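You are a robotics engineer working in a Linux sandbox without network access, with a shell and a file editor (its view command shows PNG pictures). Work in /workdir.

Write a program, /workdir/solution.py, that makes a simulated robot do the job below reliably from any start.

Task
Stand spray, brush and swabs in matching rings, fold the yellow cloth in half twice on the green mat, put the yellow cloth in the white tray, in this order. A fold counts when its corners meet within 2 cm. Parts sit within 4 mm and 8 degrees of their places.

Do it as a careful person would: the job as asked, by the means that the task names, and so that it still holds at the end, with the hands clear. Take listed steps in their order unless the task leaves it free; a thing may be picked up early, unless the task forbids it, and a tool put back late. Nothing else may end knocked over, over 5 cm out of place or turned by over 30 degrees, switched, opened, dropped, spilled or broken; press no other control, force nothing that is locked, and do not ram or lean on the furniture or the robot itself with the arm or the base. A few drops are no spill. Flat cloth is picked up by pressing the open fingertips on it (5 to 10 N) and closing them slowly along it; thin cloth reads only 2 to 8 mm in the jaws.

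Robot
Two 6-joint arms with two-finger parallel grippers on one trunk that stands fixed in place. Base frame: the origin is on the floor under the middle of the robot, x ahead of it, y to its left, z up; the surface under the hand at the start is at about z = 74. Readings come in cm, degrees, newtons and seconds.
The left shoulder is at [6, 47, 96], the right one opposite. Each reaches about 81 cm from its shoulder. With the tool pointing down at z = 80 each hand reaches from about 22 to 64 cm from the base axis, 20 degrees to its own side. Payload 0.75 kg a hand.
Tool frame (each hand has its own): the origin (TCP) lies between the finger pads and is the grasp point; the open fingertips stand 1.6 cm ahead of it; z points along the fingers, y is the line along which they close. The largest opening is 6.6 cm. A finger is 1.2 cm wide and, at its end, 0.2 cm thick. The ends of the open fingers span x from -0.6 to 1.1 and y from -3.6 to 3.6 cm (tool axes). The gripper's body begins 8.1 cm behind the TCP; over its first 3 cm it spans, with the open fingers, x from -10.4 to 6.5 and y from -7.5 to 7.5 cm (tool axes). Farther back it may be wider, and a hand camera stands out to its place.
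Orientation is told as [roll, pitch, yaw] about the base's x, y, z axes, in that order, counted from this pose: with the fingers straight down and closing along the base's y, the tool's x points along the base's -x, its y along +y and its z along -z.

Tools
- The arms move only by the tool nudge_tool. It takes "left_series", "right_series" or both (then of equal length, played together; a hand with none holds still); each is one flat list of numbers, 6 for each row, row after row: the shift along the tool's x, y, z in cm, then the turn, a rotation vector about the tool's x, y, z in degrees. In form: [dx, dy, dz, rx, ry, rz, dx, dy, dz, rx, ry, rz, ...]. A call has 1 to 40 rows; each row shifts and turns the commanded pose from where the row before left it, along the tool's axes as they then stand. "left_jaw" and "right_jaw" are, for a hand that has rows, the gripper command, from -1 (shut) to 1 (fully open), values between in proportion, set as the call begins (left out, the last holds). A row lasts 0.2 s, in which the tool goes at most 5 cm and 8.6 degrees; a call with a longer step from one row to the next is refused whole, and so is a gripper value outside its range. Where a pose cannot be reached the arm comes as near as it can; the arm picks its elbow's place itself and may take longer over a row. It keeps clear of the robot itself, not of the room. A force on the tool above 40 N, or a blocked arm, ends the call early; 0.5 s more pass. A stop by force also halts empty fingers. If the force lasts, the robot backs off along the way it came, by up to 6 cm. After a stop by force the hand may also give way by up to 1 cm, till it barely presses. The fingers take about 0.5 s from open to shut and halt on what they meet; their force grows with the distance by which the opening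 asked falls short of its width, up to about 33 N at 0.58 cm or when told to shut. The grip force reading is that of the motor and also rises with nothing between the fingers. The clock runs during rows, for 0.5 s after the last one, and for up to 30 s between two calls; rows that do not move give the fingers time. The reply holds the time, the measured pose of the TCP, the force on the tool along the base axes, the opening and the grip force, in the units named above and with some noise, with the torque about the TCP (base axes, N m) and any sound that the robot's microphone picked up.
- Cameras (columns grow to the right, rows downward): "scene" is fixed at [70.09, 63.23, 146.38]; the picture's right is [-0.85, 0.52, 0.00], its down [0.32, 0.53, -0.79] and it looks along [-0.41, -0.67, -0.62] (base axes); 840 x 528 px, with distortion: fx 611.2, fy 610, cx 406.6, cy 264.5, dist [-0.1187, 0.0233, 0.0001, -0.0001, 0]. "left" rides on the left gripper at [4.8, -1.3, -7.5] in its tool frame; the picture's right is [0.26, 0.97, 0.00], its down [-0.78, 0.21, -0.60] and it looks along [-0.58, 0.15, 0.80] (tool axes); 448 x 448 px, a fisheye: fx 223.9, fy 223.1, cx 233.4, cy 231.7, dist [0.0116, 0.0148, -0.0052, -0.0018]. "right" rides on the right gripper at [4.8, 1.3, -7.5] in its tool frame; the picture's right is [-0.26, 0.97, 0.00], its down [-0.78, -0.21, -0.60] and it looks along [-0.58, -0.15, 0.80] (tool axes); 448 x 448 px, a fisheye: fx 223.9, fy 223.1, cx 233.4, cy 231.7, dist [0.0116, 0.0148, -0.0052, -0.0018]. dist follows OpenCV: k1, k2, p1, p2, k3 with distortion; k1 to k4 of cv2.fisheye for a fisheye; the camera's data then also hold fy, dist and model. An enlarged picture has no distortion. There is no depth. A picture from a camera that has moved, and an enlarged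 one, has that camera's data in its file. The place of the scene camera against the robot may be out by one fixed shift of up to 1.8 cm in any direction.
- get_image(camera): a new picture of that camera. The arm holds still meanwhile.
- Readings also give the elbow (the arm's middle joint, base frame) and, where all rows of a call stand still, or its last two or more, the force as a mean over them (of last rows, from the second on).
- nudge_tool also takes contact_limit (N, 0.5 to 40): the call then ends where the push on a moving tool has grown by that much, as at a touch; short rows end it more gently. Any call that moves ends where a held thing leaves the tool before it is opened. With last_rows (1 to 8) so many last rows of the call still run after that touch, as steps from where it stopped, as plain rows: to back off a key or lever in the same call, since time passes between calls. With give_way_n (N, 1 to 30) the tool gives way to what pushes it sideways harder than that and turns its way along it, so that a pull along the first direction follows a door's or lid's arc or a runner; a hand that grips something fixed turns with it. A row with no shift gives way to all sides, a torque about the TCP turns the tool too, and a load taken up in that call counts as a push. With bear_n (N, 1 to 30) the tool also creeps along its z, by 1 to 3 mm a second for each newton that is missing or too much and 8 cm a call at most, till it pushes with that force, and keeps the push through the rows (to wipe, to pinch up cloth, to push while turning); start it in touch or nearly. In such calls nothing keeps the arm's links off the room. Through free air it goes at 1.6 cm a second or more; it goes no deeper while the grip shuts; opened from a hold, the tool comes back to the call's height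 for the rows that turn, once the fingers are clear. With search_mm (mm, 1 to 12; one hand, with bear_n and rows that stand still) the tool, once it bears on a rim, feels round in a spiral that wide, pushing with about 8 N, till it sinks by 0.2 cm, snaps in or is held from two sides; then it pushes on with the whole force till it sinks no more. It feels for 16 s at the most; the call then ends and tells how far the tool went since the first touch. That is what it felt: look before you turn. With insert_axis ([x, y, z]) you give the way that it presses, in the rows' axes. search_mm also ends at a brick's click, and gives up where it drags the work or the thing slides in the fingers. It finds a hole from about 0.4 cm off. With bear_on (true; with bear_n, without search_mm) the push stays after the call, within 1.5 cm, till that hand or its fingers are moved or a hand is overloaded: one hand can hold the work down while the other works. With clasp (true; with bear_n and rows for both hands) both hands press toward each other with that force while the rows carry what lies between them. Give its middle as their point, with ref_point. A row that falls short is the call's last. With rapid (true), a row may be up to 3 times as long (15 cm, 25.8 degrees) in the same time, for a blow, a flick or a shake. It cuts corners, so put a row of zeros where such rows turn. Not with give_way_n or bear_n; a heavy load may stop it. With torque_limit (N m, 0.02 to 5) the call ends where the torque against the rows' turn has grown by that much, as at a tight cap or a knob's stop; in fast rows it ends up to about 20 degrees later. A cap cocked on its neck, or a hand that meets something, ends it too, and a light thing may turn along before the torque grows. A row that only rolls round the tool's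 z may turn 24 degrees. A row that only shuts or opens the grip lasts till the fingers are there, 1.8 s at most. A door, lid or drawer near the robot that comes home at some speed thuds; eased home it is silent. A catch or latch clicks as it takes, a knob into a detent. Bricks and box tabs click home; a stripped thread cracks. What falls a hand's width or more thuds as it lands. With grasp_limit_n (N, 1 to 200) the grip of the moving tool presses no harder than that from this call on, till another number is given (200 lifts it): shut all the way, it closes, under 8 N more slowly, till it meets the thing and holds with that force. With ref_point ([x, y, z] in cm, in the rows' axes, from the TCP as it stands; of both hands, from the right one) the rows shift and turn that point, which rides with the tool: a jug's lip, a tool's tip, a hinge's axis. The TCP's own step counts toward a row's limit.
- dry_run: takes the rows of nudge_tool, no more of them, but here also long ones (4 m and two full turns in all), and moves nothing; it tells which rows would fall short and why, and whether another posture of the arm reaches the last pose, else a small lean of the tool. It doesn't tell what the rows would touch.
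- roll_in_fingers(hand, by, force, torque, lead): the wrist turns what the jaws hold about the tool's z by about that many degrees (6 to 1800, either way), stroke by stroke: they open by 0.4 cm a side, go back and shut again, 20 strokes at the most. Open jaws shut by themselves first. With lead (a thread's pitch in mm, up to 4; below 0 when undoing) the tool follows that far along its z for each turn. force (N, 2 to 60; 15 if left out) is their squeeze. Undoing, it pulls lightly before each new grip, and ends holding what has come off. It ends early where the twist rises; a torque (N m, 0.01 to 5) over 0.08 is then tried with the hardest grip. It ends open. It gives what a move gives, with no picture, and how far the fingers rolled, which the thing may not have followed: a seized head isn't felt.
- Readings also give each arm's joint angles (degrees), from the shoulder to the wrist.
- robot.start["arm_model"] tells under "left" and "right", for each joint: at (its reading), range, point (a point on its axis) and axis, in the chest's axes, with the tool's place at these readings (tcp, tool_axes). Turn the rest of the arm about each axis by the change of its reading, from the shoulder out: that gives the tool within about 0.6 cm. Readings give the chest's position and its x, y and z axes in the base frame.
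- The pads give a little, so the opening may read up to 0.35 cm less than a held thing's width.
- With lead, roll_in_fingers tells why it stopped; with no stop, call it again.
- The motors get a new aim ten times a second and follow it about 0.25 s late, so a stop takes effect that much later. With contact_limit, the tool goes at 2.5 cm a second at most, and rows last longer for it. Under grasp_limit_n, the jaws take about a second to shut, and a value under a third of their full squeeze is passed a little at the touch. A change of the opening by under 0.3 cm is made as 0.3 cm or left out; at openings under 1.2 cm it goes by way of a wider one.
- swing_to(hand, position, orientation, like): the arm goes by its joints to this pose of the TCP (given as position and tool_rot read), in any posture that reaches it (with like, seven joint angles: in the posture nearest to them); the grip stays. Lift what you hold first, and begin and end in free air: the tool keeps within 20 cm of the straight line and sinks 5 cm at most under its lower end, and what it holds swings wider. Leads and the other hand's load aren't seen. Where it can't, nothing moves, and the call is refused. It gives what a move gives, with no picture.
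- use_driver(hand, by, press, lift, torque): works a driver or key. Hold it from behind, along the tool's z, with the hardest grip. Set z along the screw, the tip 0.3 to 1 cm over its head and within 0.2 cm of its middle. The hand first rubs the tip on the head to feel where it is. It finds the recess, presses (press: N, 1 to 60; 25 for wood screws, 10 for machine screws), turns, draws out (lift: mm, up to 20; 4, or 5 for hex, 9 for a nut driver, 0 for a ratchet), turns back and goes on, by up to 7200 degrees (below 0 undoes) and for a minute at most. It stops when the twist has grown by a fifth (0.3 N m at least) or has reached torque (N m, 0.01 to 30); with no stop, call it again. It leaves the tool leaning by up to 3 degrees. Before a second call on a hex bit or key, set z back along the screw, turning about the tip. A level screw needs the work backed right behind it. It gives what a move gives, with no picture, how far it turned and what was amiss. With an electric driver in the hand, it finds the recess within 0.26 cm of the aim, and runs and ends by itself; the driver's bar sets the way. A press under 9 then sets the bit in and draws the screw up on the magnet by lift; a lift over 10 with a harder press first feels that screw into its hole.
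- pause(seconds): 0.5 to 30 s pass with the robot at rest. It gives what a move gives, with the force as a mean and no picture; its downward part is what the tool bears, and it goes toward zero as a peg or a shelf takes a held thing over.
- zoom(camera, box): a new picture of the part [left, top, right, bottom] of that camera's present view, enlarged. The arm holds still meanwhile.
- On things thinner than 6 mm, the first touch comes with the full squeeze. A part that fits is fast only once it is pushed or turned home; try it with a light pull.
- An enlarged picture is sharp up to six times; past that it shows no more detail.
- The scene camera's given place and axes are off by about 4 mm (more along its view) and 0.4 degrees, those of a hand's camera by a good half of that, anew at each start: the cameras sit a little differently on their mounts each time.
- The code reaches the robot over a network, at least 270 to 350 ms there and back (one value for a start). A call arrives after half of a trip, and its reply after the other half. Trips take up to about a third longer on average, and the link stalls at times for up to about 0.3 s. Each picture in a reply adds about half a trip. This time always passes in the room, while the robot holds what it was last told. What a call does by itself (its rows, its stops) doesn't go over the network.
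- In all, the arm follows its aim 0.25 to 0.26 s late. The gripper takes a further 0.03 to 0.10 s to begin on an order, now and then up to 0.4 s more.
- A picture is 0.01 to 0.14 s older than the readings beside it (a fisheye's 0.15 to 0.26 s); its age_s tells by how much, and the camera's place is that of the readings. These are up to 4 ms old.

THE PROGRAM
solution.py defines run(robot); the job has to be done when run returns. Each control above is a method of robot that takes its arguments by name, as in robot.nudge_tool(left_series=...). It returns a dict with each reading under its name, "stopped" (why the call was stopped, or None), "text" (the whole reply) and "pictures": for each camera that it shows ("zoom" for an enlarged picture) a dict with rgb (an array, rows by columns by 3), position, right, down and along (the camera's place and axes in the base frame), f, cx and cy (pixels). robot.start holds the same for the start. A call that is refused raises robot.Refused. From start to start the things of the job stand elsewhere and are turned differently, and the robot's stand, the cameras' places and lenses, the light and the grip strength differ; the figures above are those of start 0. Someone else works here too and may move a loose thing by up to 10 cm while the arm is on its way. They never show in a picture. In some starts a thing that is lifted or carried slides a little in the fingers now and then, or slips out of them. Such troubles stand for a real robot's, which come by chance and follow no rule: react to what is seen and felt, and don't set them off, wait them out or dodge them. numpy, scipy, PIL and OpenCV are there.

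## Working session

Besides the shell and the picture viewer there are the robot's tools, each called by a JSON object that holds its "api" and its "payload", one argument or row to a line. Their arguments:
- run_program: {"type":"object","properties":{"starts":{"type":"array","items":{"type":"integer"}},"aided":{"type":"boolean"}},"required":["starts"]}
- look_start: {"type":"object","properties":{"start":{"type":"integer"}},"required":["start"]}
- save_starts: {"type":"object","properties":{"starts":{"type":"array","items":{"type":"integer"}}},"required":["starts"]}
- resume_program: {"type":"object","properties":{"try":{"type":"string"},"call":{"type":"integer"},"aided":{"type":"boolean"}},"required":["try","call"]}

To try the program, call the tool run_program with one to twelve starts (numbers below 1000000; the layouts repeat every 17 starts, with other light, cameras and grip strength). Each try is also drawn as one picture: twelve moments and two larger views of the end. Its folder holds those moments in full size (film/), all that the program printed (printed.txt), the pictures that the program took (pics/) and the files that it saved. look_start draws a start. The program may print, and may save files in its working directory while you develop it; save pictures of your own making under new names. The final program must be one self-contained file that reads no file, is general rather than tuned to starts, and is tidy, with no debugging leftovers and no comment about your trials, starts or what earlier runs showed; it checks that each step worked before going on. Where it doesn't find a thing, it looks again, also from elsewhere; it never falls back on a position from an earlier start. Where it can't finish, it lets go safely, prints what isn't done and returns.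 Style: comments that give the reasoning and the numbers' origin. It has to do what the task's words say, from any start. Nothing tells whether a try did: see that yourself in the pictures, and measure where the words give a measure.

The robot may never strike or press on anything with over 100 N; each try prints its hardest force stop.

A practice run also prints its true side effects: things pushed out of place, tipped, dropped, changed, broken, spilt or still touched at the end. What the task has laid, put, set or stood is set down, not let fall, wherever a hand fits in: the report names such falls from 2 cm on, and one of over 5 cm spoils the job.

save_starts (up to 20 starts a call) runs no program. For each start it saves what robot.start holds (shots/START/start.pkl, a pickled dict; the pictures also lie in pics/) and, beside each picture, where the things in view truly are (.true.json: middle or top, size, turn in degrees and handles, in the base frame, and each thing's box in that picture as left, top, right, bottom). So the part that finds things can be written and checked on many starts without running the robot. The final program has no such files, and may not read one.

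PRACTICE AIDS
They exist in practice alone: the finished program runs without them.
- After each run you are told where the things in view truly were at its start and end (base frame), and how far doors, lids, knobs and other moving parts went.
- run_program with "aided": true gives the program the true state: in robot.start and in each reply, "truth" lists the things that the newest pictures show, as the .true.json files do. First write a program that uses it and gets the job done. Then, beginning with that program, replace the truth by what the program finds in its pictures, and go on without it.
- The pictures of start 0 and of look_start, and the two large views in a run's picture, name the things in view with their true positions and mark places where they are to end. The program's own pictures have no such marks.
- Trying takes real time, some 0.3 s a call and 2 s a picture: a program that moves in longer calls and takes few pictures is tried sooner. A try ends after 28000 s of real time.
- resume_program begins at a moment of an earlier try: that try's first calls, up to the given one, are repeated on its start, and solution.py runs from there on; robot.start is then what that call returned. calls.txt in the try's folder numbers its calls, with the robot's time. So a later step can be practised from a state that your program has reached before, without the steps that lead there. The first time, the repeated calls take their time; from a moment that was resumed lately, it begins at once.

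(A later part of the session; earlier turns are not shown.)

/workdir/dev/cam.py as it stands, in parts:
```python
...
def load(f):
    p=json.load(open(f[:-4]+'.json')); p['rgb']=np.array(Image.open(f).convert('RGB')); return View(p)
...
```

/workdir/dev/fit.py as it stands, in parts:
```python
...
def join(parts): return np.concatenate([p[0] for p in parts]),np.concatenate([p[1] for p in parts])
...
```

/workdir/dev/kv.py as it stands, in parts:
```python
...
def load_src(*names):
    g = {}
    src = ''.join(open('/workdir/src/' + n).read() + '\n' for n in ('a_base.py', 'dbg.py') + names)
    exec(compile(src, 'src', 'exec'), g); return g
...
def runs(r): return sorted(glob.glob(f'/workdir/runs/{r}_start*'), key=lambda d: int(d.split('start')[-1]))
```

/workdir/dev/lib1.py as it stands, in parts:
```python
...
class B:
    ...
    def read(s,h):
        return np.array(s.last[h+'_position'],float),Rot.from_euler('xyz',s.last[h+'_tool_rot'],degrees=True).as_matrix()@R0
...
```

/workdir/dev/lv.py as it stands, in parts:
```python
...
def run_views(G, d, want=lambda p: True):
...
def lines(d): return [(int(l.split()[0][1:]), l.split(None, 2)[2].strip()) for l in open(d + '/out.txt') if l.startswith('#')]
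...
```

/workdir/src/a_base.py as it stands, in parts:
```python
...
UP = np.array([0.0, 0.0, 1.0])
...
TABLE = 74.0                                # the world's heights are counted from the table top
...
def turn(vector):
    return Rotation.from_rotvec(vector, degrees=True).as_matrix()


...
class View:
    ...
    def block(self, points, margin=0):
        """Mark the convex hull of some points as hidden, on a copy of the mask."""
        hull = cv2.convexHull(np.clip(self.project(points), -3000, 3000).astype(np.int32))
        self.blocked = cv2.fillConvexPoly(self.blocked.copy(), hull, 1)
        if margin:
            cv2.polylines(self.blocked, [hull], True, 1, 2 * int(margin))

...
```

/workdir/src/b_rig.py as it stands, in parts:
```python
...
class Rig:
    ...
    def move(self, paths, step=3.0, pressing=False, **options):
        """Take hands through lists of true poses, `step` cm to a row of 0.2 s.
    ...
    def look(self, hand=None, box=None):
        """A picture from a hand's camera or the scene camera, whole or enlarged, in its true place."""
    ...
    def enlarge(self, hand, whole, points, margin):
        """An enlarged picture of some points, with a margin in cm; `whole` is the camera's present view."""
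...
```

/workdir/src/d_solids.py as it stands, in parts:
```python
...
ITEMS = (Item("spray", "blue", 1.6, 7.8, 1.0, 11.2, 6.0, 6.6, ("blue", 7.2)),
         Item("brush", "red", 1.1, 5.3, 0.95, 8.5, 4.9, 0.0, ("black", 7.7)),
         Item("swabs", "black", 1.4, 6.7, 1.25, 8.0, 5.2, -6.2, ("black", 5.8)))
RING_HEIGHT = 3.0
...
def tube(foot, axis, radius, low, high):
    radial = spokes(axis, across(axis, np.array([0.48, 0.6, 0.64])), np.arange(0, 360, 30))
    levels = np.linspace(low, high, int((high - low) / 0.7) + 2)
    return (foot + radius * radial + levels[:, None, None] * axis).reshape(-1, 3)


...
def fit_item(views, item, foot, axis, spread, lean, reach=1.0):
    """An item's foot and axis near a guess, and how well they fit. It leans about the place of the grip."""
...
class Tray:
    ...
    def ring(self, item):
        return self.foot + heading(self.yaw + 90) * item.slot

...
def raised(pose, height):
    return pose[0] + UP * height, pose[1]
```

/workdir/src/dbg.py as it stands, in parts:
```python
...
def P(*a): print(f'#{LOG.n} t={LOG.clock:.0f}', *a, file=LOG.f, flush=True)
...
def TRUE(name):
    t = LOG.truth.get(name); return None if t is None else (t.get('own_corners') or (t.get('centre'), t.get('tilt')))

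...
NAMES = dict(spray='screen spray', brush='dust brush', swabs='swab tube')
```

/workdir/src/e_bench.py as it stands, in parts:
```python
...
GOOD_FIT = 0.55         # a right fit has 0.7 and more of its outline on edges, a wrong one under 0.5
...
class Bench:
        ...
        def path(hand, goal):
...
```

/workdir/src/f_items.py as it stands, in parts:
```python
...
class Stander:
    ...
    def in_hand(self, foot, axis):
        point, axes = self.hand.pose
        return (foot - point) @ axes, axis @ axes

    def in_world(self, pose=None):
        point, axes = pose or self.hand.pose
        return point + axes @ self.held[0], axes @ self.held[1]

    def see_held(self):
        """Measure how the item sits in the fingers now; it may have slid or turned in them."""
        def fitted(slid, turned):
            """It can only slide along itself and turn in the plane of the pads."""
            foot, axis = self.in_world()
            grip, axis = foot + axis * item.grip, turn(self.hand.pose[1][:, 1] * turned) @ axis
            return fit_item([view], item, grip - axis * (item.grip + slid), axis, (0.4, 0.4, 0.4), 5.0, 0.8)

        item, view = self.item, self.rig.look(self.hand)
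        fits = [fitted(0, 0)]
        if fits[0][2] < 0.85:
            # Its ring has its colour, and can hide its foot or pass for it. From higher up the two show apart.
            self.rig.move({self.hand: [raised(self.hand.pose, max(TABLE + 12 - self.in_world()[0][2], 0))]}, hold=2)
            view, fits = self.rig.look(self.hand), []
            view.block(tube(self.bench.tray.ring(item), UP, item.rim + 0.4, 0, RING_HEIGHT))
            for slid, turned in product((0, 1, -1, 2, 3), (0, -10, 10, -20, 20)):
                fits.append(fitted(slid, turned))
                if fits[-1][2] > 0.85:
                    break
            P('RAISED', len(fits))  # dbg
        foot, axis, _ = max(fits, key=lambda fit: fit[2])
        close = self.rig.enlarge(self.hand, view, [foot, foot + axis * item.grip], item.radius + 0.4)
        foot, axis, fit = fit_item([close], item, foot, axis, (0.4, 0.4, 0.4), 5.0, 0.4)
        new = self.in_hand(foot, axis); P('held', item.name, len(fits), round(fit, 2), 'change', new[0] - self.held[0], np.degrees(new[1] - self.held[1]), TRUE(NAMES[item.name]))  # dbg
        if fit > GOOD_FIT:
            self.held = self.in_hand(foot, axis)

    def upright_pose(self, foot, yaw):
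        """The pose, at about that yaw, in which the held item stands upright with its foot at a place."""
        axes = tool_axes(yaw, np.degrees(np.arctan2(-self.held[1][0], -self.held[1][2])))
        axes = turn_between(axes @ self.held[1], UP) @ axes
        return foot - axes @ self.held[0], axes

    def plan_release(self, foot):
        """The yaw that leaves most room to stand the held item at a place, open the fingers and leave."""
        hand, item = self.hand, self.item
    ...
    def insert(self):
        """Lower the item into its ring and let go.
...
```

```bash
cd /workdir/src; cat h_fold.py; cat ../dev/t7.py; cat ../dev/sum.py
```

```text
def CORNERS(rig, look=True):  # dbg
    if look and LOG.truth: rig.look()  # dbg
    return np.array(TRUE('yellow cloth')) if LOG.truth else np.zeros((4, 3))  # dbg
def STACK(rig, tag, a, look=True):  # dbg
    k = CORNERS(rig, look)[[0, 3, 2, 1]]; d = (k - k[0]) @ np.array([a, np.cross(a, UP), UP]).T  # dbg
    P(tag, 'a', d[1:, 0].round(1), 'b', d[1:, 1].round(1), 'z', d[2:, 2].round(1), 'max %.1f' % max(length(p - q) for p in k for q in k), 'c0', k[0]); return d  # dbg
# ---------------------------------------------------------------- folding the cloth and putting it away

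HALF_CLOTH = 16.15   # the cloth is 32.3 cm square
MEET = 2.0           # the task's measure for the corners of a fold
NIP = 4.4            # from 3.8 cm apart the fingers may raise no ridge, from 5 cm one beside their middle
# The inner layer takes the shorter way round the second crease, so it ends 1.1 to 1.4 cm beyond the outer one
# (measured). The four corners lie closest if the first fold's top layer is laid a little to the left, and the
# second fold's top corner stops short of it.
LEAD, SHORT = 0.35, 0.95
SWING_END = MAT_TOP + 3.3   # the tips' height at the end of the second fold: over the ridge that the first nip left


class Folder(Fingers):
    def see(self, layers):
        """The cloth's outline, from both hands' cameras and the scene camera, nearer or higher if need be."""
        bench, rig = self.bench, self.rig
        for ahead, height in ((-5 if layers > 1 else -11, 20), (-14, 28), (2, 24)):
            bench.travel({hand: hand.within_reach((bench.mat.middle + [ahead, 15 * hand.side, height], tool_axes(0)))
                          for hand in rig.hands}, jaws={hand: 0 for hand in rig.hands}, step=4.0)
            views = [bench.locate(hand) for hand in rig.hands] + [rig.look()]
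            outline = cloth_outline(views, bench.mat, MAT_TOP + layers * LAYER)
            if outline is not None:
                LOG.keep('see', *views); P('SEE', layers, Sheet(outline).size, Sheet(outline).middle[:2], round(bearing(Sheet(outline).away), 1))  # dbg
                return Sheet(outline), views
        raise Trouble("the yellow cloth was not found")

    def watch(self, hand, corner, side):
        """Post a hand's camera over a far corner and a little outside it, from where the layers' edges show."""
        self.bench.travel({hand: hand.within_reach((corner + [5, 6 * side, 16], tool_axes(0)))},
                          jaws={hand: 0}, step=4.0)
        return self.bench.locate(hand)

    # ---- The first fold. The far corners lie at the end of the arms' reach, so the cloth is taken by its
    # middle line instead: it hangs in two equal halves, and is laid down toward the robot.

    def nip_stance(self, hand, corners, rim):
        """The stance across the middle of a side edge, as near to that edge as the things in the tray allow."""
        along = unit(corners[1] - corners[0])
        out, middle = np.cross(UP, along) * hand.side, corners.mean(0)
        # The ridge rises in the right place from 0.35 cm on the near side to 0.7 cm on the far side (measured).
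        middle = middle + along * 0.15
        middle = middle + along * V['bias'][int(hand.side < 0)]  # dbg
        for inset in np.arange(1.3, 5, 0.3):
            spot = middle + out * ((rim - middle) @ out - inset) - along * NIP / 2
            t = Touch(hand, at_height(spot, MAT_TOP + LAYER), along, -90 * hand.side)
            room = clearance(t.pose(t.middle(NIP), t.axes), NIP, self.bench.obstacles())
            if room > 1.3:
                break
        P('  stance', hand.name, round(inset, 1), round(room, 1), t.lean)  # dbg
        return t

    def nip(self, sheet, hands):
        """Nip the cloth at the side edges of some hands. Returns the touches that hold it."""
        sides = [[0, 3] if hand.side > 0 else [1, 2] for hand in hands]
        rims = [sheet.rim(sheet.corners[side].mean(0), sheet.left * hand.side) for hand, side in zip(hands, sides)]
        views = self.hover(list(map(self.nip_stance, hands, sheet.corners[sides, :], rims)), NIP, 7.0, shut=True)
        touches = []
        for hand, side, rim, view in zip(hands, sides, rims, views):
            corners = [outermost(view, sheet.corners[k], sum(sheet.normals[k]), 2.0) for k in side]
            LOG.keep('hover1_' + hand.name, view)  # dbg
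            rim = rim_in(view, rim, sheet.left * hand.side, 1.5)
            if rim is None or corners[0] is None or corners[1] is None:   # the cloth isn't where it was seen
                P('UNSEEN', hand.name, rim, corners)  # dbg
                return []
            touches.append(self.nip_stance(hand, np.array(corners) - tips_error(view, hand.pose), rim))
        self.press(touches, NIP, 8)   # the task's 5 to 10 N
        self.gather(touches, 8)
        self.lift(touches, 1.5)
        for t in touches: P('NIP', t.hand.name, NIP, round(V['bias'][int(t.hand.side < 0)] + t.miss, 2), t.hand.opening)  # dbg
        return [t for t in touches if t.holds]

    def take_by_the_middle(self):
        """The touches of the left and the right hand. One that has caught the cloth waits while the other tries again."""
        held = []
        for _ in range(6):
            if not held:
                sheet, _ = self.see(1)
            held += self.nip(sheet, [hand for hand in self.rig.hands if hand not in hands_of(held)])
            V['bias'] = V['bias'] * 0  # dbg
            if len(held) == 2:
                return sorted(held, key=lambda t: -t.hand.side)
        raise Trouble("the cloth could not be picked up by its middle")

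    def first_fold(self):
        mat = self.bench.mat
        touches = self.take_by_the_middle()
        away, left = heading(mat.yaw), heading(mat.yaw + 90)
        start = {t: t.point for t in touches}
        middle, span = sum(start.values()) / 2, level(start[touches[0]] - start[touches[1]])
        yaw = wrap(bearing(left) - bearing(span))
        # The spine goes 4.3 cm within the mat's near edge, and as far to the right as the mat allows, where
        # the right hand can follow all of it in the second fold.
        laid = mat.middle - away * 16.5 - left * np.clip(mat.middle[1] - 1, 0, 3) + UP * 0.6
        # Each half hangs 13.7 cm below the tips. Setting out 5 cm beyond that draws both halves out straight.
        hung = laid + away * (13.7 + 5.0) + UP * (13.7 + 2)

        def lifted(t, share):
            return at_height(start[t], start[t][2] + share * (hung - start[t])[2]), t.axes

        def carried(t, share):
            rotation = turn(UP * yaw * share)
            point = middle + (hung - middle) * share + rotation @ span * t.hand.side / 2
            return at_height(point, hung[2]), rotation @ t.axes

        def lowered(t, share):
            point = hung + level(laid - hung) * share + UP * (laid - hung)[2] * share ** 1.4
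            return point + left * length(span) / 2 * t.hand.side, turn(UP * yaw) @ t.axes

        self.follow(touches, lifted, np.linspace(0.2, 1, 5))
        self.follow(touches, carried, np.linspace(0.2, 1, 5), 1.5)
        self.follow(touches, lowered, np.linspace(0, 1, 13)[1:])
        P('LAID', [t.hand.opening for t in touches])  # dbg
        self.let_go(touches)

    def lips(self, sheet, hand, wide):
        """The top corner at a hand's end of the first fold, and the spine there. None if the corner doesn't show.

        Also returns how far that corner lies within the outline's side, and how far beyond the bottom layer.
        """
        out, away, corner = sheet.left * hand.side, sheet.away, sheet.corners[3 if hand.side > 0 else 2]
        close = self.rig.enlarge(hand, self.watch(hand, corner, hand.side), [corner - out - away], 6)
        top = top_corner(close, corner, out, away)
        LOG.image(close.rgb, 'lip'); LOG.keep('lip_' + hand.name, close, corner=corner, out=out, away=away)  # dbg
        if top is None:
            P('  lips', hand.name, None)  # dbg
            return None

        def rim(view, point, way):
            seen = rim_in(view, sheet.rim(point, way), way, 1.5)
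            return sheet.rim(point, way) if seen is None else seen

        within, short = ((rim(close, top - other * 2, way) - top) @ way for way, other in ((out, away), (away, out)))
        # A top layer that is too long hides the bottom one, but it makes the fold wider by half of its excess.
        # The nip's ridge takes up some 1.3 cm of that excess, and a width within 0.5 cm of right tells nothing.
        lip, spine = (rim(wide, corner - out * 3.5 - away * 8, way) for way in (away, -away))
        excess = 2 * ((lip - spine) @ away - HALF_CLOTH - 0.1)   # the crease bulges by 0.1 cm
        c = CORNERS(self.rig); k = 3 if hand.side > 0 else 2; P('  lips', hand.name, (np.array([sheet.left, sheet.away]) @ (c[k] - c[3 - k])).round(1), np.round([within, short, excess, 2 * ((top - spine) @ away - HALF_CLOTH)], 1))  # dbg
        return top, spine, within, -short if short > 0.45 else (excess + 1.3) * (excess > 1.0)

    def square_up(self):
        """Check the first fold, and slide its top layer to rights. Returns the cloth as it then lies."""
        for rounds_left in range(7, -1, -1):
            sheet, views = self.see(2)
            ends = [self.lips(sheet, hand, view) for hand, view in zip(self.rig.hands, views)]
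            if None in ends:
                continue
            tops, spines, within, beyond = zip(*ends)
            # The cloth is no true square: folded straight, its top layer lies about 0.75 cm to the right.
            miss = LEAD - (within[1] - within[0])
            good = max(np.abs(beyond)) < 0.8 and abs(miss) < 0.65
            if good or (rounds_left < 3 and max(np.hypot(beyond, miss)) < 1.5):
                return sheet
            # The cloth buckles ahead of a finger, so it is always drawn from the side that it is to go to.
            if max(beyond) > 0:
                # Too far back does no harm: a layer that falls short can be drawn exactly to its place.
                strokes = {hand: (spine + sheet.away * (excess + 2.5), -sheet.away * (excess + 1))
                           for hand, spine, excess in zip(self.rig.hands, spines, beyond) if excess > 0}
            else:
                # Drawn sideways, the layer also turns, so that its leading corner loses a third of the way.
                turned = miss - 0.5 * (beyond[0] - beyond[1])
                strokes = {hand: (top - (sheet.left * hand.side + sheet.away) * 3,
                                  sheet.left * miss * 1.15 + sheet.away * (max(turned * hand.side, 0) / 3 - excess))
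                           for hand, top, excess in zip(self.rig.hands, tops, beyond)}
            P('DRAG1', *[h.name[0] + str((np.array([sheet.left, sheet.away]) @ s[1]).round(1)) for h, s in strokes.items()])  # dbg
            self.drag(strokes, MAT_TOP + 2 * LAYER)
        raise Trouble("the corners of the first fold don't meet")

    # ---- The second fold. The right hand takes the right end of the spine, where it gets both layers. It
    # turns that corner over along a diagonal, and then swings it round to the left end of the spine, so that
    # the crease rolls on to the middle line and the free corners follow, drawn out flat.

    def pinch(self, hand, find_rim, rim, out, layers, depth, roll, force):
        """Pinch all layers at a folded edge: one fingertip pins them, the other sweeps in over the mat.

        Returns the touch; None if the edge isn't where it was seen, or wasn't caught.
        """
        z = MAT_TOP + layers * LAYER * 0.8
        opening = (depth + 1.2) / np.cos(np.radians(roll))   # the outer tip lands 1.2 cm beside the cloth
        t = Touch(hand, at_height(rim - out * depth, z), out, 0, roll)
        view, = self.hover([t], opening)
        seen = find_rim(view)
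        LOG.keep('hover_' + hand.name, view); P('  rim', None if seen is None else (seen - rim)[:2])  # dbg
        if seen is None:
            return None
        t.spot = at_height(seen - out * depth, z)
        self.press([t], opening, force)
        self.sweep([t], opening, force)
        self.lift([t], 1.0)
        P('PINCHED', t.lean, hand.opening, 'd %.1f' % ((seen - t.spot) @ out))  # dbg
        return t if t.holds else None

    def second_fold(self):
        rig = self.rig
        for _ in range(4):
            sheet = self.square_up()
            a, b = sheet.left, sheet.away
            spine = sheet.rim(sheet.middle, -b)
            left_end, right_end = (spine + a * ((sheet.rim(spine + b * 4, way) - spine) @ a) for way in (a, -a))
            out = -unit(a + b)

            def corner(view):
                """Where the two edges cross, less the 0.5 cm by which the cloth is rounded off there."""
                side, near = rim_in(view, right_end + b * 3.5, -a, 2.5), rim_in(view, right_end + a * 3.5, -b, 2.5)
                return None if side is None or near is None else side + b * ((near - side) @ b) - out * 0.5

            whole = self.watch(rig.left, sheet.corners[3], 1)
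            bottom = outermost(rig.enlarge(rig.left, whole, [sheet.corners[3]], 6), sheet.corners[3], a + b, 2.0)
            c0 = CORNERS(rig)  # dbg
            # A steep roll gets the outer finger under the corner, so that it doesn't draw the bottom layer in.
            t = None if bottom is None else self.pinch(rig.right, corner, right_end - out * 0.5, out, 2, 1.8, 35, 4)
            c = CORNERS(rig) - c0; P('SHEAR', (1.8, 2, 35, 4), (np.array([a, b]) @ c[1]).round(1), (np.array([a, b]) @ c[2]).round(1), (np.array([a, b]) @ (c0[2] - c0[1])).round(1))  # dbg
            if t:
                break
        else:
            raise Trouble("the cloth could not be gripped for the second fold")

        self.steer(t, self.swing(t, level(left_end + right_end) / 2, a, b), whole, bottom, a, b)
        if not t.holds:
            raise Trouble("the cloth slipped out of the fingers in the second fold")
        self.shift([t], UP * (MAT_TOP + 1.8 - t.point[2]), 0.5)
        self.let_go([t])
        self.bench.park(rig.right)
        self.even_up(rig.left, bottom, a, b, MEET - 0.4)   # the way to the tray may add 0.3 cm

    def swing(self, t, hinge, a, b):
        """Turn the gripped corner over and swing it round the middle of the spine. Returns the hand's last axes."""
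        grip, low, high = level(t.spot), t.point[2], MAT_TOP + 2.3   # the tips keep the pinched corner over the cloth

        def image(angle):
            """The grip mirrored in a crease at an angle to the middle line, with slack at first and a pull at last."""
            normal = turn(-UP * angle) @ a
            return grip + normal * (2 * (hinge - grip) @ normal + np.interp(angle, [0, 45], [0.8, -1.0]))

        def over(t, x):
            share = (1 - np.cos(np.pi * x)) / 2
            height = low + (high - low) * share + 6 * np.sin(np.pi * x)
            return grip + (image(45) - grip) * share + UP * height, t.rolled(t.roll * (1 - share), share)

        def swung(t, angle):
            height = high + (SWING_END - high) * smooth_step((20 - angle) / 14)
            return image(angle) + UP * height, turn(UP * (90 - 2 * angle)) @ t.rolled(0, 1)

        # It stops 3 degrees early: cloth can be drawn on to its place, but not pushed back.
        self.follow([t], over, np.linspace(0.05, 1, 20))
        self.follow([t], swung, np.linspace(43, 3, 20))
        return swung(t, 3)[1]

    def steer(self, t, axes, whole, bottom, a, b):
        """Draw the held half on till its corners lie on the bottom one, as the left hand's camera shows them."""
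        skew = 0
        for _ in range(7):
            corners = self.stack_corners(self.rig.left, whole, bottom - a, a, b)
            if corners is None:
                break
            top, leftmost, farthest = corners
            # A pinch that took more of the outer layer lets the inner one peep out at the far side. That one
            # can't be moved afterwards but the top one can, so then it is the inner corner that is placed.
            if (farthest - bottom) @ b > 0.25:
                skew = (farthest - top) @ b
            further = max(skew - 0.5, 0)
            short, beyond = (bottom - top) @ a - SHORT + further, (top - bottom) @ b + further
            if (leftmost - bottom) @ a > 0.25:   # a layer already peeps out at the left
                short = min(short, 0.5 - (leftmost - bottom) @ a)
            P('  top', np.round([(top - bottom) @ a, (top - bottom) @ b, (leftmost - bottom) @ a, skew], 1))  # dbg
            if short < 0.5 and abs(beyond) < 0.5:
                break
            # The corner goes up to 1.6 times as far as the hand. The top half pivots at the crease's far
            # end: what the corner lies too far away, a turn takes back.
            short, beyond = np.clip(short, 0, 3), np.clip(beyond, -2, 2)
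            axes = turn(-UP * np.degrees(0.6 * beyond / HALF_CLOTH)) @ axes
            goal = at_height(t.point + 0.6 * (a * short - (a + b) * beyond), SWING_END)
            self.rig.move({t.hand: [t.within_reach(goal, axes)]}, step=0.5, hold=1)

    def stack_corners(self, hand, whole, guess, a, b):
        """Of the twice folded cloth's corners, the top one and those farthest out along a and b; or None."""
        for guess in (guess, guess - a * 3 + b * 1.5):   # the second is where a top half ends that lags
            close = self.rig.enlarge(hand, whole, [guess], 6.5)
            top = top_corner(close, guess, a, b)
            LOG.keep('top', close, bottom=guess + a); LOG.image(close.rgb, 'top'); STACK(self.rig, 'TOP', a)  # dbg
            if top is not None:
                outer = [outermost(close, top + way * 2.5, way + (a + b), 5.0) for way in (a, b)]
                if outer[0] is not None and outer[1] is not None:
                    return top, *outer
        return None

    def even_up(self, hand, corner, a, b, enough):
        """Check that the four corners meet, and draw the top one out if it falls short of the others."""
        apart = lag = np.inf
        for attempt in range(5):
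            whole = self.watch(hand, corner + (a + b) * (attempt / 2 if apart == np.inf else 0), 1)
            corners = self.stack_corners(hand, whole, corner - a, a, b)
            if corners is None:
                continue
            top, *outer = corners
            way = max((other - top for other in outer), key=length)
            before, lag = lag, length(way) - 0.15   # an edge's shadow begins that far within it
            apart = max(lag, length(outer[0] - outer[1]))
            P('EVEN', np.round([way @ a, way @ b, apart], 1))  # dbg
            # Once the crease has no slack left, a stroke takes the lower layers along, and does no good.
            if lag < enough or lag > before - 0.3 or attempt == 4:
                break
            self.drag({hand: (top - (a + b) * 2.7, unit(way) * (lag - 0.8))}, corner[2] + 2 * LAYER)
        if apart > MEET + 0.2:
            raise Trouble("the four corners of the cloth were not seen to meet")

    # ---- Into the tray. A folded cloth that hangs falls open, so it is drawn by its last fold, which holds
    # all four layers: along the mat, over the tray's wall and down into the well.

    def put_in_tray(self):
        bench, rig, hand = self.bench, self.rig, self.rig.right
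        # A steep roll gets the outer finger under the stack, so that no layer is drawn in more than the others.
        # If that catches nothing, the grip goes deeper and flatter.
        for depth, roll, force in ((1.3, 40, 4), (1.6, 30, 5), (2.0, 20, 6), (2.4, 12, 7), (2.9, 10, 7)):
            sheet, _ = self.see(4)
            if np.abs(sheet.size - HALF_CLOTH).max() > 4:   # the corners' 2 cm, and the creases' bulges
                raise Trouble("the cloth doesn't lie folded into a quarter")
            bench.park(rig.left)
            bench.find_tray()
            out, extent = -sheet.left, (sheet.outline - sheet.middle) @ sheet.away
            rim = sheet.rim(sheet.middle + sheet.away * (extent.max() + extent.min()) / 2, out)
            t = self.pinch(hand, lambda view: rim_in(view, rim, out, 2.0), rim, out, 4, depth, roll, force)
            if t is None:
                continue
            STACK(rig, 'GRIPPED', -out)  # dbg
            self.draw_in(t)
            self.let_go([t], 1.6)   # opened wider, the outer finger would push the tray's wall
            a, b = heading(bench.tray.yaw + 90), heading(bench.tray.yaw)
            STACK(rig, 'TRAY', a)  # dbg
            if LOG.truth: P('well', (np.array(LOG.truth['yellow cloth']['centre']) - bench.tray.well)[:2], 'top', LOG.truth['yellow cloth']['top_z'], 'tray moved', (np.array(TRUE('white tray')[0]) - bench.tray.middle)[:2])  # dbg
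            if self.lies_in_well():
                corner = at_height(bench.tray.well + (a + b) * HALF_CLOTH / 2, TRAY_FLOOR + 2 * LAYER)
                return self.even_up(hand, corner, a, b, MEET - 0.2)
        raise Trouble("the folded cloth could not be laid in the tray")

    def draw_in(self, t):
        tray = self.bench.tray
        onward = heading(tray.yaw - 90)
        end = at_height(tray.well + onward * 6.9, TRAY_FLOOR + 1.0)   # half the folded cloth, less what is gripped
        # The cloth trails its grip like a cart whose axle lies 11 cm behind. That point is led along a smooth
        # curve, which ends square to the well; the hand keeps ahead of it along the tangent.
        trail, landing = 11, 5
        first, last = level(t.spot - t.out * trail), level(end - onward * (trail + landing))
        third = length(last - first) / 3
        knots = np.array([first, first + t.out * third, last - onward * third, last])

        def axes(way, share):
            """The roll goes over to -12 degrees, which keeps the outer finger off the tray's far wall."""
            return turn(UP * wrap(bearing(way) - bearing(t.out))) @ t.rolled(t.roll * (1 - share) - 12 * share, share)

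        def drawn(t, x):
            weights = np.array([(1 - x) ** 2, 2 * x * (1 - x), x * x])
            way = unit(weights @ np.diff(knots, axis=0))
            point = weights @ (knots[:3] + x * np.diff(knots, axis=0))
            return at_height(point + way * trail, MAT_TOP + 3 + 4 * smooth_step(x / 0.6)), axes(way, x)

        def landed(t, x):
            return end - onward * landing * (1 - x) + UP * (MAT_TOP + 7 - end[2]) * (1 - x ** 1.4), axes(onward, 1)

        self.follow([t], drawn, np.linspace(0, 1, 21), 1.0)
        self.follow([t], landed, np.linspace(0.2, 1, 5), 1.0)

    def lies_in_well(self):
        """Whether the middle of the well is covered, and no cloth hangs out over its walls."""
        bench, hand, tray = self.bench, self.rig.right, self.bench.tray
        bench.travel({hand: (at_height(tray.well, TABLE + 20), tool_axes(0))}, jaws={hand: 0})
        views = [bench.locate(hand), self.rig.look()]
        grid = table_grid(tray.well, WELL_SIZE / 2 + 3, 0.5)
        off_middle = np.abs((grid - tray.well) @ turn(UP * tray.yaw))[:, :2].max(1)
        shares = []
        for points in (grid[off_middle < 6] + UP, grid[off_middle > WELL_SIZE / 2 + 1.5] + UP * 2):
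            shown = np.array([view.shows(points) for view in views])
            yellow = np.array([is_yellow(view.colours(points)) for view in views])
            shares.append((yellow & shown).any(0).mean())
        P('IN WELL', np.round(shares, 2)); LOG.keep('well', *views, well=tray.well, yaw=tray.yaw)  # dbg
        return shares[0] > 0.8 and shares[1] < 0.03


import sys; sys.path.insert(0,'/workdir/dev')
from kv import *; from lv import *
G=load_src('b_rig.py','c_mat.py','d_solids.py','e_bench.py','f_items.py')
d='runs/062_start1499'; ims=[]
for v,p in run_views(G,d,lambda p:p['n'] in (45,)):
    point,axes=p['pose']; m=cv2.resize(v.rgb,None,fx=2,fy=2,interpolation=cv2.INTER_CUBIC); m=np.clip(m.astype(int)*2,0,255).astype(np.uint8)
    for side in (1,-1):
        for z,half,th in ((1.6,.6,.3),(-1,1.67,1.5),(-3.5,2.7,2.7),(-5.5,2.5,2.7),(-7,2.4,2.7)):
            for y in np.linspace(0,th,8):
                u=v.project(point+axes@np.array([half,side*(p['gap']/2+y),z]))*2; cv2.circle(m,tuple(u.astype(int).tolist()),2,(255,0,0),-1)
            for y in (3.5,4.2):
                if z<-3: u=v.project(point+axes@np.array([half,side*(p['gap']/2+y),z]))*2; cv2.circle(m,tuple(u.astype(int).tolist()),3,(0,255,0),-1)
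    ims.append(m[250:850])
sheet(ims,1)
import glob,re,sys,numpy as np
for r in sys.argv[1:]:
  for d in sorted(glob.glob(f'runs/{r}_start*'),key=lambda d:int(d.split('start')[1])):
    T=open(d+'/out.txt').read(); f=lambda p:re.findall(p,T); arr=lambda s:np.array(s.split(),float)
    nips=' '.join(f"{h}{b}{'E' if float(g)<0.12 else ''}" for h,b,g in f(r'NIP (\w)\w+ \S+ (\S+) (\S+)'))
    L=[arr(x) for x in f(r'lips \w+ \[([^\]]*)\]')]
    q='q%s/%s>%s,%s/%s,%s n%d'%(L[0][1],L[1][1],*L[-2],*L[-1],len(f('DRAG1'))) if len(L)>1 else ''
    S=' '.join('S%s:%s,%s'%(x[0],*arr(x[1])) for x in f(r'SHEAR \((\S+),[^\[]*\[([^\]]*)\]'))
    pre=T.split('GRIPPED')[0]; M=re.findall(r'TOP .* max (\S+)',pre)
    print(d.split('start')[1],nips,'|',q,'|',S,'| M',*M[-2:],'E%d'%len(re.findall('EVEN',pre)),'| G',*f(r'GRIPPED .* max (\S+)'),'T',*f(r'TRAY .* max (\S+)'),*re.findall(r'TOP .* max (\S+)',T[len(pre):])[-1:],'reach'*('out of reach' in T),'STUCK'*('STUCK' in T),*[x[:50] for x in f(r'(?:Trouble|Error) (.*)')])
```

```bash
cd /workdir; cat dev/kv.py dev/lv.py; ls dev; grep -h "held\|ENTER\|RAISED" runs/062_start1499/out.txt | cut -c1-170
```

```text
import sys, pickle, glob, os, re
import numpy as np, cv2
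def load_src(*names):
    g = {}
    src = ''.join(open('/workdir/src/' + n).read() + '\n' for n in ('a_base.py', 'dbg.py') + names)
    exec(compile(src, 'src', 'exec'), g); return g
def views_of(G, f):
    d = pickle.load(open(f, 'rb')); vs = []
    for w in d['views']:
        v = G['View'].__new__(G['View']); v.__dict__.update(w); v.smooth = cv2.GaussianBlur(v.rgb.astype(np.float32), (0, 0), 0.7); vs.append(v)
    return vs, d
def ortho(v, c, half, n, z):
    s = np.linspace(half, -half, n); X, Y = np.meshgrid(s, s, indexing='ij')
    P = np.dstack([c[0] + X, c[1] + Y, np.full_like(X, z)])
    return v.sample(v.rgb, v.project(P)).clip(0, 255).astype(np.uint8)
def mark(m, c, half, p, col):
    n = m.shape[0]; cv2.circle(m, (int((half - (p[1] - c[1])) / 2 / half * n), int((half - (p[0] - c[0])) / 2 / half * n)), 2, col, -1)
def sheet(ims, cols, f='/tmp/m.png'):
    from PIL import Image
    h = max(m.shape[0] for m in ims); w = max(m.shape[1] for m in ims)
    out = np.zeros((h * ((len(ims) - 1) // cols + 1), w * cols, 3), np.uint8)
    for k, m in enumerate(ims): out[k // cols * h:k // cols * h + m.shape[0], k % cols * w:k % cols * w + m.shape[1]] = m
    Image.fromarray(out).save(f)
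def runs(r): return sorted(glob.glob(f'/workdir/runs/{r}_start*'), key=lambda d: int(d.split('start')[-1]))
# views of a run, in their true places as the program had them
import json, re, glob, pickle, numpy as np
from PIL import Image
def run_views(G, d, want=lambda p: True):
    L = pickle.load(open(d + '/log.pkl', 'rb'))['pics']
    files = [f for f in sorted(glob.glob(d + '/pics/*.png')) if '/000_' not in f]
    assert len(files) == len(L), (len(files), len(L))
    for f, p in zip(files, L):
        p = dict(p, file=f, zoom='zoom' in f)
        if not want(p): continue
        j = json.load(open(f[:-4] + '.json')); j['rgb'] = np.array(Image.open(f).convert('RGB'))
        v = G['View'](j)
        if p['cam'] == 'scene': v = v.moved(*p['off'], v.eye)
        else:
            v = v.moved(*p['off']); point, axes = p['pose']
            for side in (1, -1):
                c = G['finger_corners'](p['gap'], side)
                ch = (c[:, None, None] + np.linspace(0, 1, 5)[:, None] * (c - c[:, None])[:, :, None]).reshape(-1, 3)
                v.block(point + ch[ch[:, 2] > -6] @ axes.T, margin=0.02 * v.f[0])
            if v.fisheye:
                rays = v.rays(np.dstack(np.meshgrid(*map(np.arange, v.size))))
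                v.blocked |= (rays @ v.axes[:, 2] < np.cos(np.radians(61))) | (rays @ axes[:, 2] < 0.1)
        yield v, p
def lines(d): return [(int(l.split()[0][1:]), l.split(None, 2)[2].strip()) for l in open(d + '/out.txt') if l.startswith('#')]
def vec(s): return np.array([float(x) for x in re.search(r'\[([^\]]*)\]', s).group(1).replace(',', ' ').split()])
c.sh
cam.py
e1.py
e2.py
e3.py
e4.py
e5.py
e6.py
e7.py
f.sh
fit.py
g.sh
h_fold_058.py
kv.py
lib0.py
lib1.py
lv.py
mk.sh
mont.py
nipres.py
ortho.py
rs.py
s2.py
s3.py
sol_048.py
sum.py
t1.py
t10.py
t11.py
t12.py
t13.py
t2.py
t3.py
t4.py
t5.py
t6.py
t7.py
t8.py
t9.py
tip.py
u1.py
u2.py
u3.py
u4.py
v.sh
w1.py
w2.py
w3.py
#20 t=31 RAISED 25
#21 t=31 held spray 25 0.79 change [ 0.05 -0.21 -0.05] [-7.19 -3.7   4.71] ([51.4, -19.1, 92.1], 1)
#27 t=41 ENTER spray [0. 0.] [ 0.15 -0.01  2.39] [2.2, 1.6, 2.0]
#47 t=78 held brush 1 0.97 change [ 0.08 -0.05 -0.32] [-0.68 -2.09  0.35] ([51.3, -25.6, 85.1], 1)
#53 t=86 ENTER brush [0. 0.] [ 0.04 -0.06  2.3 ] [0.9, 1.4, 2.7]
#74 t=122 RAISED 1
#75 t=122 held swabs 1 0.98 change [ 0.21 -0.26 -0.27] [-0.44 -0.11  0.21] ([50.8, -31.9, 90.2], 1)
#81 t=131 ENTER swabs [0. 0.] [ 0.1  -0.12  2.26] [0.0, 2.0, 2.0]
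```

```bash
cd /workdir; for f in dev/t5.py dev/t6.py; do echo "== $f"; cat $f; done; grep -h " held " runs/048_start*/out.txt | awk '{print $4,$5,$6,$8,$9,$10,$11,$12,$13,$14,$15,$16}' | grep spray | cut -c1-80
```

```text
== dev/t5.py
import sys; sys.path.insert(0,'/workdir/dev')
from kv import *
G=load_src('b_rig.py','c_mat.py','d_solids.py','e_bench.py','f_items.py','g_cloth.py')
fs=sorted(glob.glob(sys.argv[1]+'/keep_*_see.pkl'))[1:3]
ims=[]
for f in fs:
    vs,d=views_of(G,f)
    for v in vs[1:]: ims.append(ortho(v,np.array([40,4.]),22,400,74.5))
sheet(ims,4)
== dev/t6.py
import sys; sys.path.insert(0,'/workdir/dev')
from kv import *; from lv import *
G=load_src('b_rig.py','c_mat.py','d_solids.py','e_bench.py','f_items.py')
d='runs/062_start1499'
sheet([v.rgb for v,p in run_views(G,d,lambda p:p['n'] in (18,20,21))],3)
for c in pickle.load(open(d+'/log.pkl','rb'))['calls']:
    if 53<=c['n']<=59 or 27<=c['n']<=33: print(c['n'],c['right']['read'][0].round(2),(c['right']['aim'][0]-c['right']['read'][0]).round(2),c['right']['F'],c['right']['gap'])
spray 1 0.95 [ 0.1 -0.11 -0.27] [ 0.44 0.49 -0.2 ]
spray 2 0.98 [-0.04 -0.54 -0.1 ] [ 0.63 0.7 -0.42] None
spray 1 0.95 [ 0.03 -0.04 -0.25] [ 0.82 0.61 -0.37] None
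spray 1 0.94 [-0.04 -0.14 -0.59] [-0.91 0.31 0.43] None  
spray 1 0.92 [ 0.02 -0.07 -0.2 ] [-1.07 -0.52 0.58] None
spray 13 0.84 [ 0.15 0.21 -0.28] [-3.46 -1.63 1.8 ] None
spray 1 0.95 [-0.07 -0.02 -0.11] [ 3.4 1.65 -1.78] None 
spray 1 0.92 [ 0.01 -0.03 -0.04] [ 0.4 0.47 -0.19] None
spray 1 0.97 [ 0.08 0.03 -0.06] [-1.16 0.03 0.55] None 
spray 6 0.92 [ 0.07 0.11 -0.12] [ 1.82 0.27 -0.81] None
spray 1 0.92 [ 0.12 0.18 -0.11] [ 0.94 -0.19 -0.43] None
spray 1 0.88 [ 0.04 0.66 -0.15] [-0.49 0.23 0.23] None 
spray 7 0.9 [-0.02 -0.01 -0.19] [ 0.12 -0. -0.05] None 
spray 1 1.0 [ 0.15 0.03 -0.29] [-1.29 0.2 0.89] None 
```

```bash
cd /workdir; cat > dev/t14.py <<'EOF'
import sys; sys.path.insert(0,'/workdir/dev')
from kv import *; from lv import *
G=load_src('b_rig.py','c_mat.py','d_solids.py','e_bench.py','f_items.py'); globals().update({k:G[k] for k in ('fit_item','UP','ITEMS','turn','unit')})
for r in sys.argv[1:]:
  for d in runs(r):
    if not os.path.exists(d+'/log.pkl'): continue
    L=lines(d); log=pickle.load(open(d+'/log.pkl','rb')); calls={c['n']:c for c in log['calls']}
    for k,(n,l) in enumerate(L):
        if l.startswith('see '): foot=vec(l); ns=n; item=[i for i in ITEMS if i.name==l.split()[1]][0]
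        if l.startswith('gripped'):
            ng=n; p=[p for p in log['pics'] if p['n']==ns][0]; c=calls[max(m for m in calls if m<ng)]['right']['read']
            pose=c[0]+p['off'][0],p['off'][1]@c[1]; held=(foot-pose[0])@pose[1],UP@pose[1]; first=True
        if l.startswith('held') and item.name=='spray':
            (w,pw),(z,pz)=run_views(G,d,lambda p:p['n'] in (n-1,n))
            pt,ax=pz['pose']; f0,a0=pt+ax@held[0],ax@held[1]
            out=[]
            for lean in (0.03,0.3,5):
                f,a,s=fit_item([w],item,f0,a0,(.4,.4,.4),lean,0.8)
                f,a,s2=fit_item([z],item,f,a,(.4,.4,.4),lean,0.4)
                out.append('%.2f %.2f %s %s'%(s,s2,((f-f0)@ax).round(2),np.degrees((a-a0)@ax)[:2].round(1)))
            print(d[-6:],' | '.join(out))
EOF
python3 dev/t14.py 048 062
```

```text
100003 0.92 0.92 [ 0.1  -0.11 -0.23] [-0.  0.] | 0.92 0.95 [ 0.1  -0.11 -0.26] [-0.   0.2] | 0.92 0.95 [ 0.09 -0.11 -0.27] [0.4 0.5]
100004 0.70 0.48 [ 0.43 -0.53  0.6 ] [-0.  0.] | 0.74 0.48 [ 0.44 -0.54  0.59] [-0.   0.3] | 0.70 0.59 [ 0.41 -0.57  0.66] [1.4 1.1]
100005 0.92 0.89 [ 0.04 -0.04 -0.21] [0. 0.] | 0.92 0.89 [ 0.04 -0.04 -0.22] [0. 0.] | 0.92 0.95 [ 0.03 -0.04 -0.24] [0.8 0.6]
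100006 0.84 0.92 [-0.05 -0.13 -0.57] [-0.  0.] | 0.84 0.95 [-0.05 -0.13 -0.57] [-0.1  0.2] | 0.95 0.94 [-0.04 -0.14 -0.58] [-0.9  0.3]
100007 0.95 1.00 [ 0.   -0.07 -0.22] [0. 0.] | 0.95 1.00 [ 0.   -0.07 -0.22] [0. 0.] | 0.92 0.92 [ 0.02 -0.07 -0.2 ] [-1.  -0.5]
100008 0.92 0.89 [ 0.11  0.19 -0.38] [-0.  0.] | 0.92 0.89 [ 0.11  0.19 -0.38] [-0.   0.1] | 0.84 0.84 [ 0.15  0.2  -0.29] [-3.  -1.4]
100008 0.92 0.92 [ 0.08  0.18 -0.39] [ 0. -0.] | 0.92 0.92 [ 0.08  0.18 -0.39] [ 0. -0.] | 0.86 0.95 [ 0.08  0.18 -0.4 ] [0.2 0.1]
100008 0.84 0.92 [ 0.1   0.16 -0.43] [-0.  0.] | 0.84 0.89 [ 0.1   0.16 -0.44] [-0.   0.2] | 0.78 0.89 [ 0.11  0.16 -0.44] [-0.4  0.2]
100008 0.84 0.84 [ 0.16  0.2  -0.41] [-0.  0.] | 0.84 0.95 [ 0.17  0.19 -0.46] [-0.1  0.3] | 0.81 0.95 [ 0.18  0.19 -0.51] [-1.   0.5]
100009 0.74 0.85 [ 0.09  0.12 -0.2 ] [0. 0.] | 0.74 0.85 [ 0.09  0.12 -0.21] [ 0. -0.] | 0.74 0.90 [ 0.07  0.12 -0.14] [1.6 0.3]
100010 0.95 0.95 [ 0.13  0.17 -0.17] [ 0. -0.] | 0.95 0.95 [ 0.13  0.18 -0.15] [ 0.1 -0.3] | 0.87 0.92 [ 0.11  0.18 -0.11] [ 0.9 -0.2]
100011 0.83 0.95 [ 0.03  0.67 -0.14] [-0.  0.] | 0.73 0.93 [ 0.03  0.66 -0.14] [-0.   0.1] | 0.87 0.88 [ 0.04  0.66 -0.15] [-0.5  0.2]
100012 0.85 0.92 [-0.02 -0.01 -0.2 ] [ 0. -0.] | 0.85 0.90 [-0.02 -0.01 -0.2 ] [ 0. -0.] | 0.85 0.92 [-0.02 -0.01 -0.2 ] [ 0. -0.]
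100013 1.00 1.00 [ 0.13  0.04 -0.26] [-0.  0.] | 1.00 1.00 [ 0.13  0.03 -0.25] [-0.1  0.1] | 0.97 1.00 [ 0.15  0.03 -0.29] [-1.3  0.2]
rt1499 0.73 0.66 [-0.09 -0.24 -0.18] [-0.  0.] | 0.78 0.73 [-0.08 -0.25 -0.23] [-0.1  0.2] | 0.80 0.65 [-0.04 -0.23 -0.36] [-2.7 -0.5]
```

```bash
cd /workdir; cat > /tmp/q.py <<'EOF'
import sys; sys.path.insert(0,'/workdir/dev')
from kv import *; from lv import *
UP=np.array([0,0,1.])
for r in sys.argv[1:]:
  for d in runs(r):
    if not os.path.exists(d+'/log.pkl'): continue
    L=lines(d); log=pickle.load(open(d+'/log.pkl','rb')); calls={c['n']:c for c in log['calls']}; out=[]
    for k,(n,l) in enumerate(L):
        if l.startswith('see '): foot=vec(l); ns=n
        if l.startswith('gripped'):
            ng=n; p=[p for p in log['pics'] if p['n']==ns][0]; c=calls[max(m for m in calls if m<ng)]['right']['read']
            pose=c[0]+p['off'][0],p['off'][1]@c[1]; held=(foot-pose[0])@pose[1],UP@pose[1]; first=True
        if l.startswith('held') and first:
            first=False; out.append('%s %.2f>%.2f ay %.1f'%(l.split()[1][:3],held[0][1],held[0][1]+vec(l)[1],np.degrees(held[1][1])))
    print(d[-6:],' | '.join(out))
EOF
python3 /tmp/q.py 048 062
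```

```text
100003 spr -0.06>-0.17 ay 0.1 | bru 0.18>-0.11 ay -0.5 | swa 0.03>-0.05 ay -0.2
100004 spr 0.20>-0.34 ay -0.2 | bru 0.11>-0.32 ay 0.3 | swa 0.10>-0.30 ay -0.1
100005 spr -0.02>-0.06 ay 0.1 | bru 0.00>-0.02 ay -0.0 | swa 0.05>-0.08 ay -0.2
100006 spr 0.06>-0.08 ay -0.2 | bru 0.01>-0.04 ay -0.0 | swa 0.09>-0.16 ay 0.0
100007 spr -0.09>-0.16 ay -0.0 | bru 0.12>-0.11 ay -0.2 | swa -0.06>-0.16 ay 0.1
100008 spr -0.15>0.06 ay 0.0 | bru -0.11>0.05 ay 0.2 | swa -0.00>0.04 ay -0.0
100009 spr -0.03>0.08 ay -0.1 | bru 0.09>0.09 ay 0.2 | swa -0.00>0.15 ay 0.0
100010 spr -0.02>0.16 ay 0.1 | bru 0.18>0.11 ay -0.1 | swa -0.08>0.17 ay -0.0
100011 spr -0.16>0.50 ay -0.1 | bru -0.03>0.53 ay 0.2 | swa -0.14>0.57 ay 0.1
100012 spr 0.04>0.03 ay 0.1 | bru 0.10>-0.02 ay 0.2 | swa -0.02>0.04 ay -0.1
100013 spr -0.16>-0.13 ay 0.2 | bru 0.14>-0.06 ay -0.1 | swa 0.06>-0.10 ay -0.2
100014 
rt1499 spr -0.15>-0.36 ay -0.1 | bru -0.17>-0.22 ay 0.4 | swa -0.09>-0.35 ay 0.2
```

```bash
cd /workdir; sed -i 's/in (45,)/in (18,)/' dev/t7.py; python3 dev/t7.py; python3 - <<'EOF'
import re
p='/workdir/src/f_items.py'; s=open(p).read()
a=s.index('    def see_held(self):'); b=s.index('    def upright_pose')
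s=s[:a]+'''    def see_held(self):
        """Measure how the item sits in the fingers now; it may have slid or turned in them."""
        def best_fit(view, foot, axis, moves, reach):
            """It can only slide along itself and turn in the plane of the pads; the camera may sit 0.6 cm aside.

            Gloss and a label can feign a lean of some degrees, so a turn must fit clearly better to count.
            """
            fits, closing = [], hand.pose[1][:, 1]
            for turned, slid, aside in moves:
                leant = turn(closing * (turned or 0)) @ axis
                guess = foot + axis * item.grip - leant * (item.grip + slid) + closing * aside
                *place, fit = fit_item([view], item, guess, leant, [0.4] * 3, 0.3 if turned is None else 5, reach)
                fits.append((fit - 0.15 * (turned is not None), place))
                if fits[-1][0] > 0.8:
                    break
            P('  fits', np.round([f[0] for f in fits[:6]], 2), len(fits))  # dbg
            return max(fits, key=lambda marked: marked[0])

        hand, item, view = self.hand, self.item, self.rig.look(self.hand)
        fit, (foot, axis) = best_fit(view, *self.in_world(), product([None], [0], (0, 0.4, -0.4)), 0.8)
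        if fit < 0.8:
            # Its ring has its colour, and can hide its foot or pass for it. From higher up the two show apart.
            self.rig.move({hand: [raised(hand.pose, max(TABLE + 12 - self.in_world()[0][2], 0))]}, hold=2)
            view = self.rig.look(hand)
            view.block(tube(self.bench.tray.ring(item), UP, item.rim + 0.4, 0, RING_HEIGHT))
            moves = product((None, 0, -10, 10, -20, 20), (0, 1, -1, 2, 3), (0.3, -0.3))
            fit, (foot, axis) = best_fit(view, *self.in_world(), moves, 0.8)
            P('RAISED')  # dbg
        close = self.rig.enlarge(hand, view, [foot, foot + axis * item.grip], item.radius + 0.4)
        fit, (foot, axis) = best_fit(close, foot, axis, product((None, 0), [0], [0]), 0.4)
        new = self.in_hand(foot, axis); P('held', item.name, round(fit, 2), 'change', new[0] - self.held[0], np.degrees(new[1] - self.held[1]), TRUE(NAMES[item.name]))  # dbg
        if fit > GOOD_FIT:
            self.held = self.in_hand(foot, axis)

'''+s[b:]
open(p,'w').write(s)
EOF
```

```text
(no output)
```

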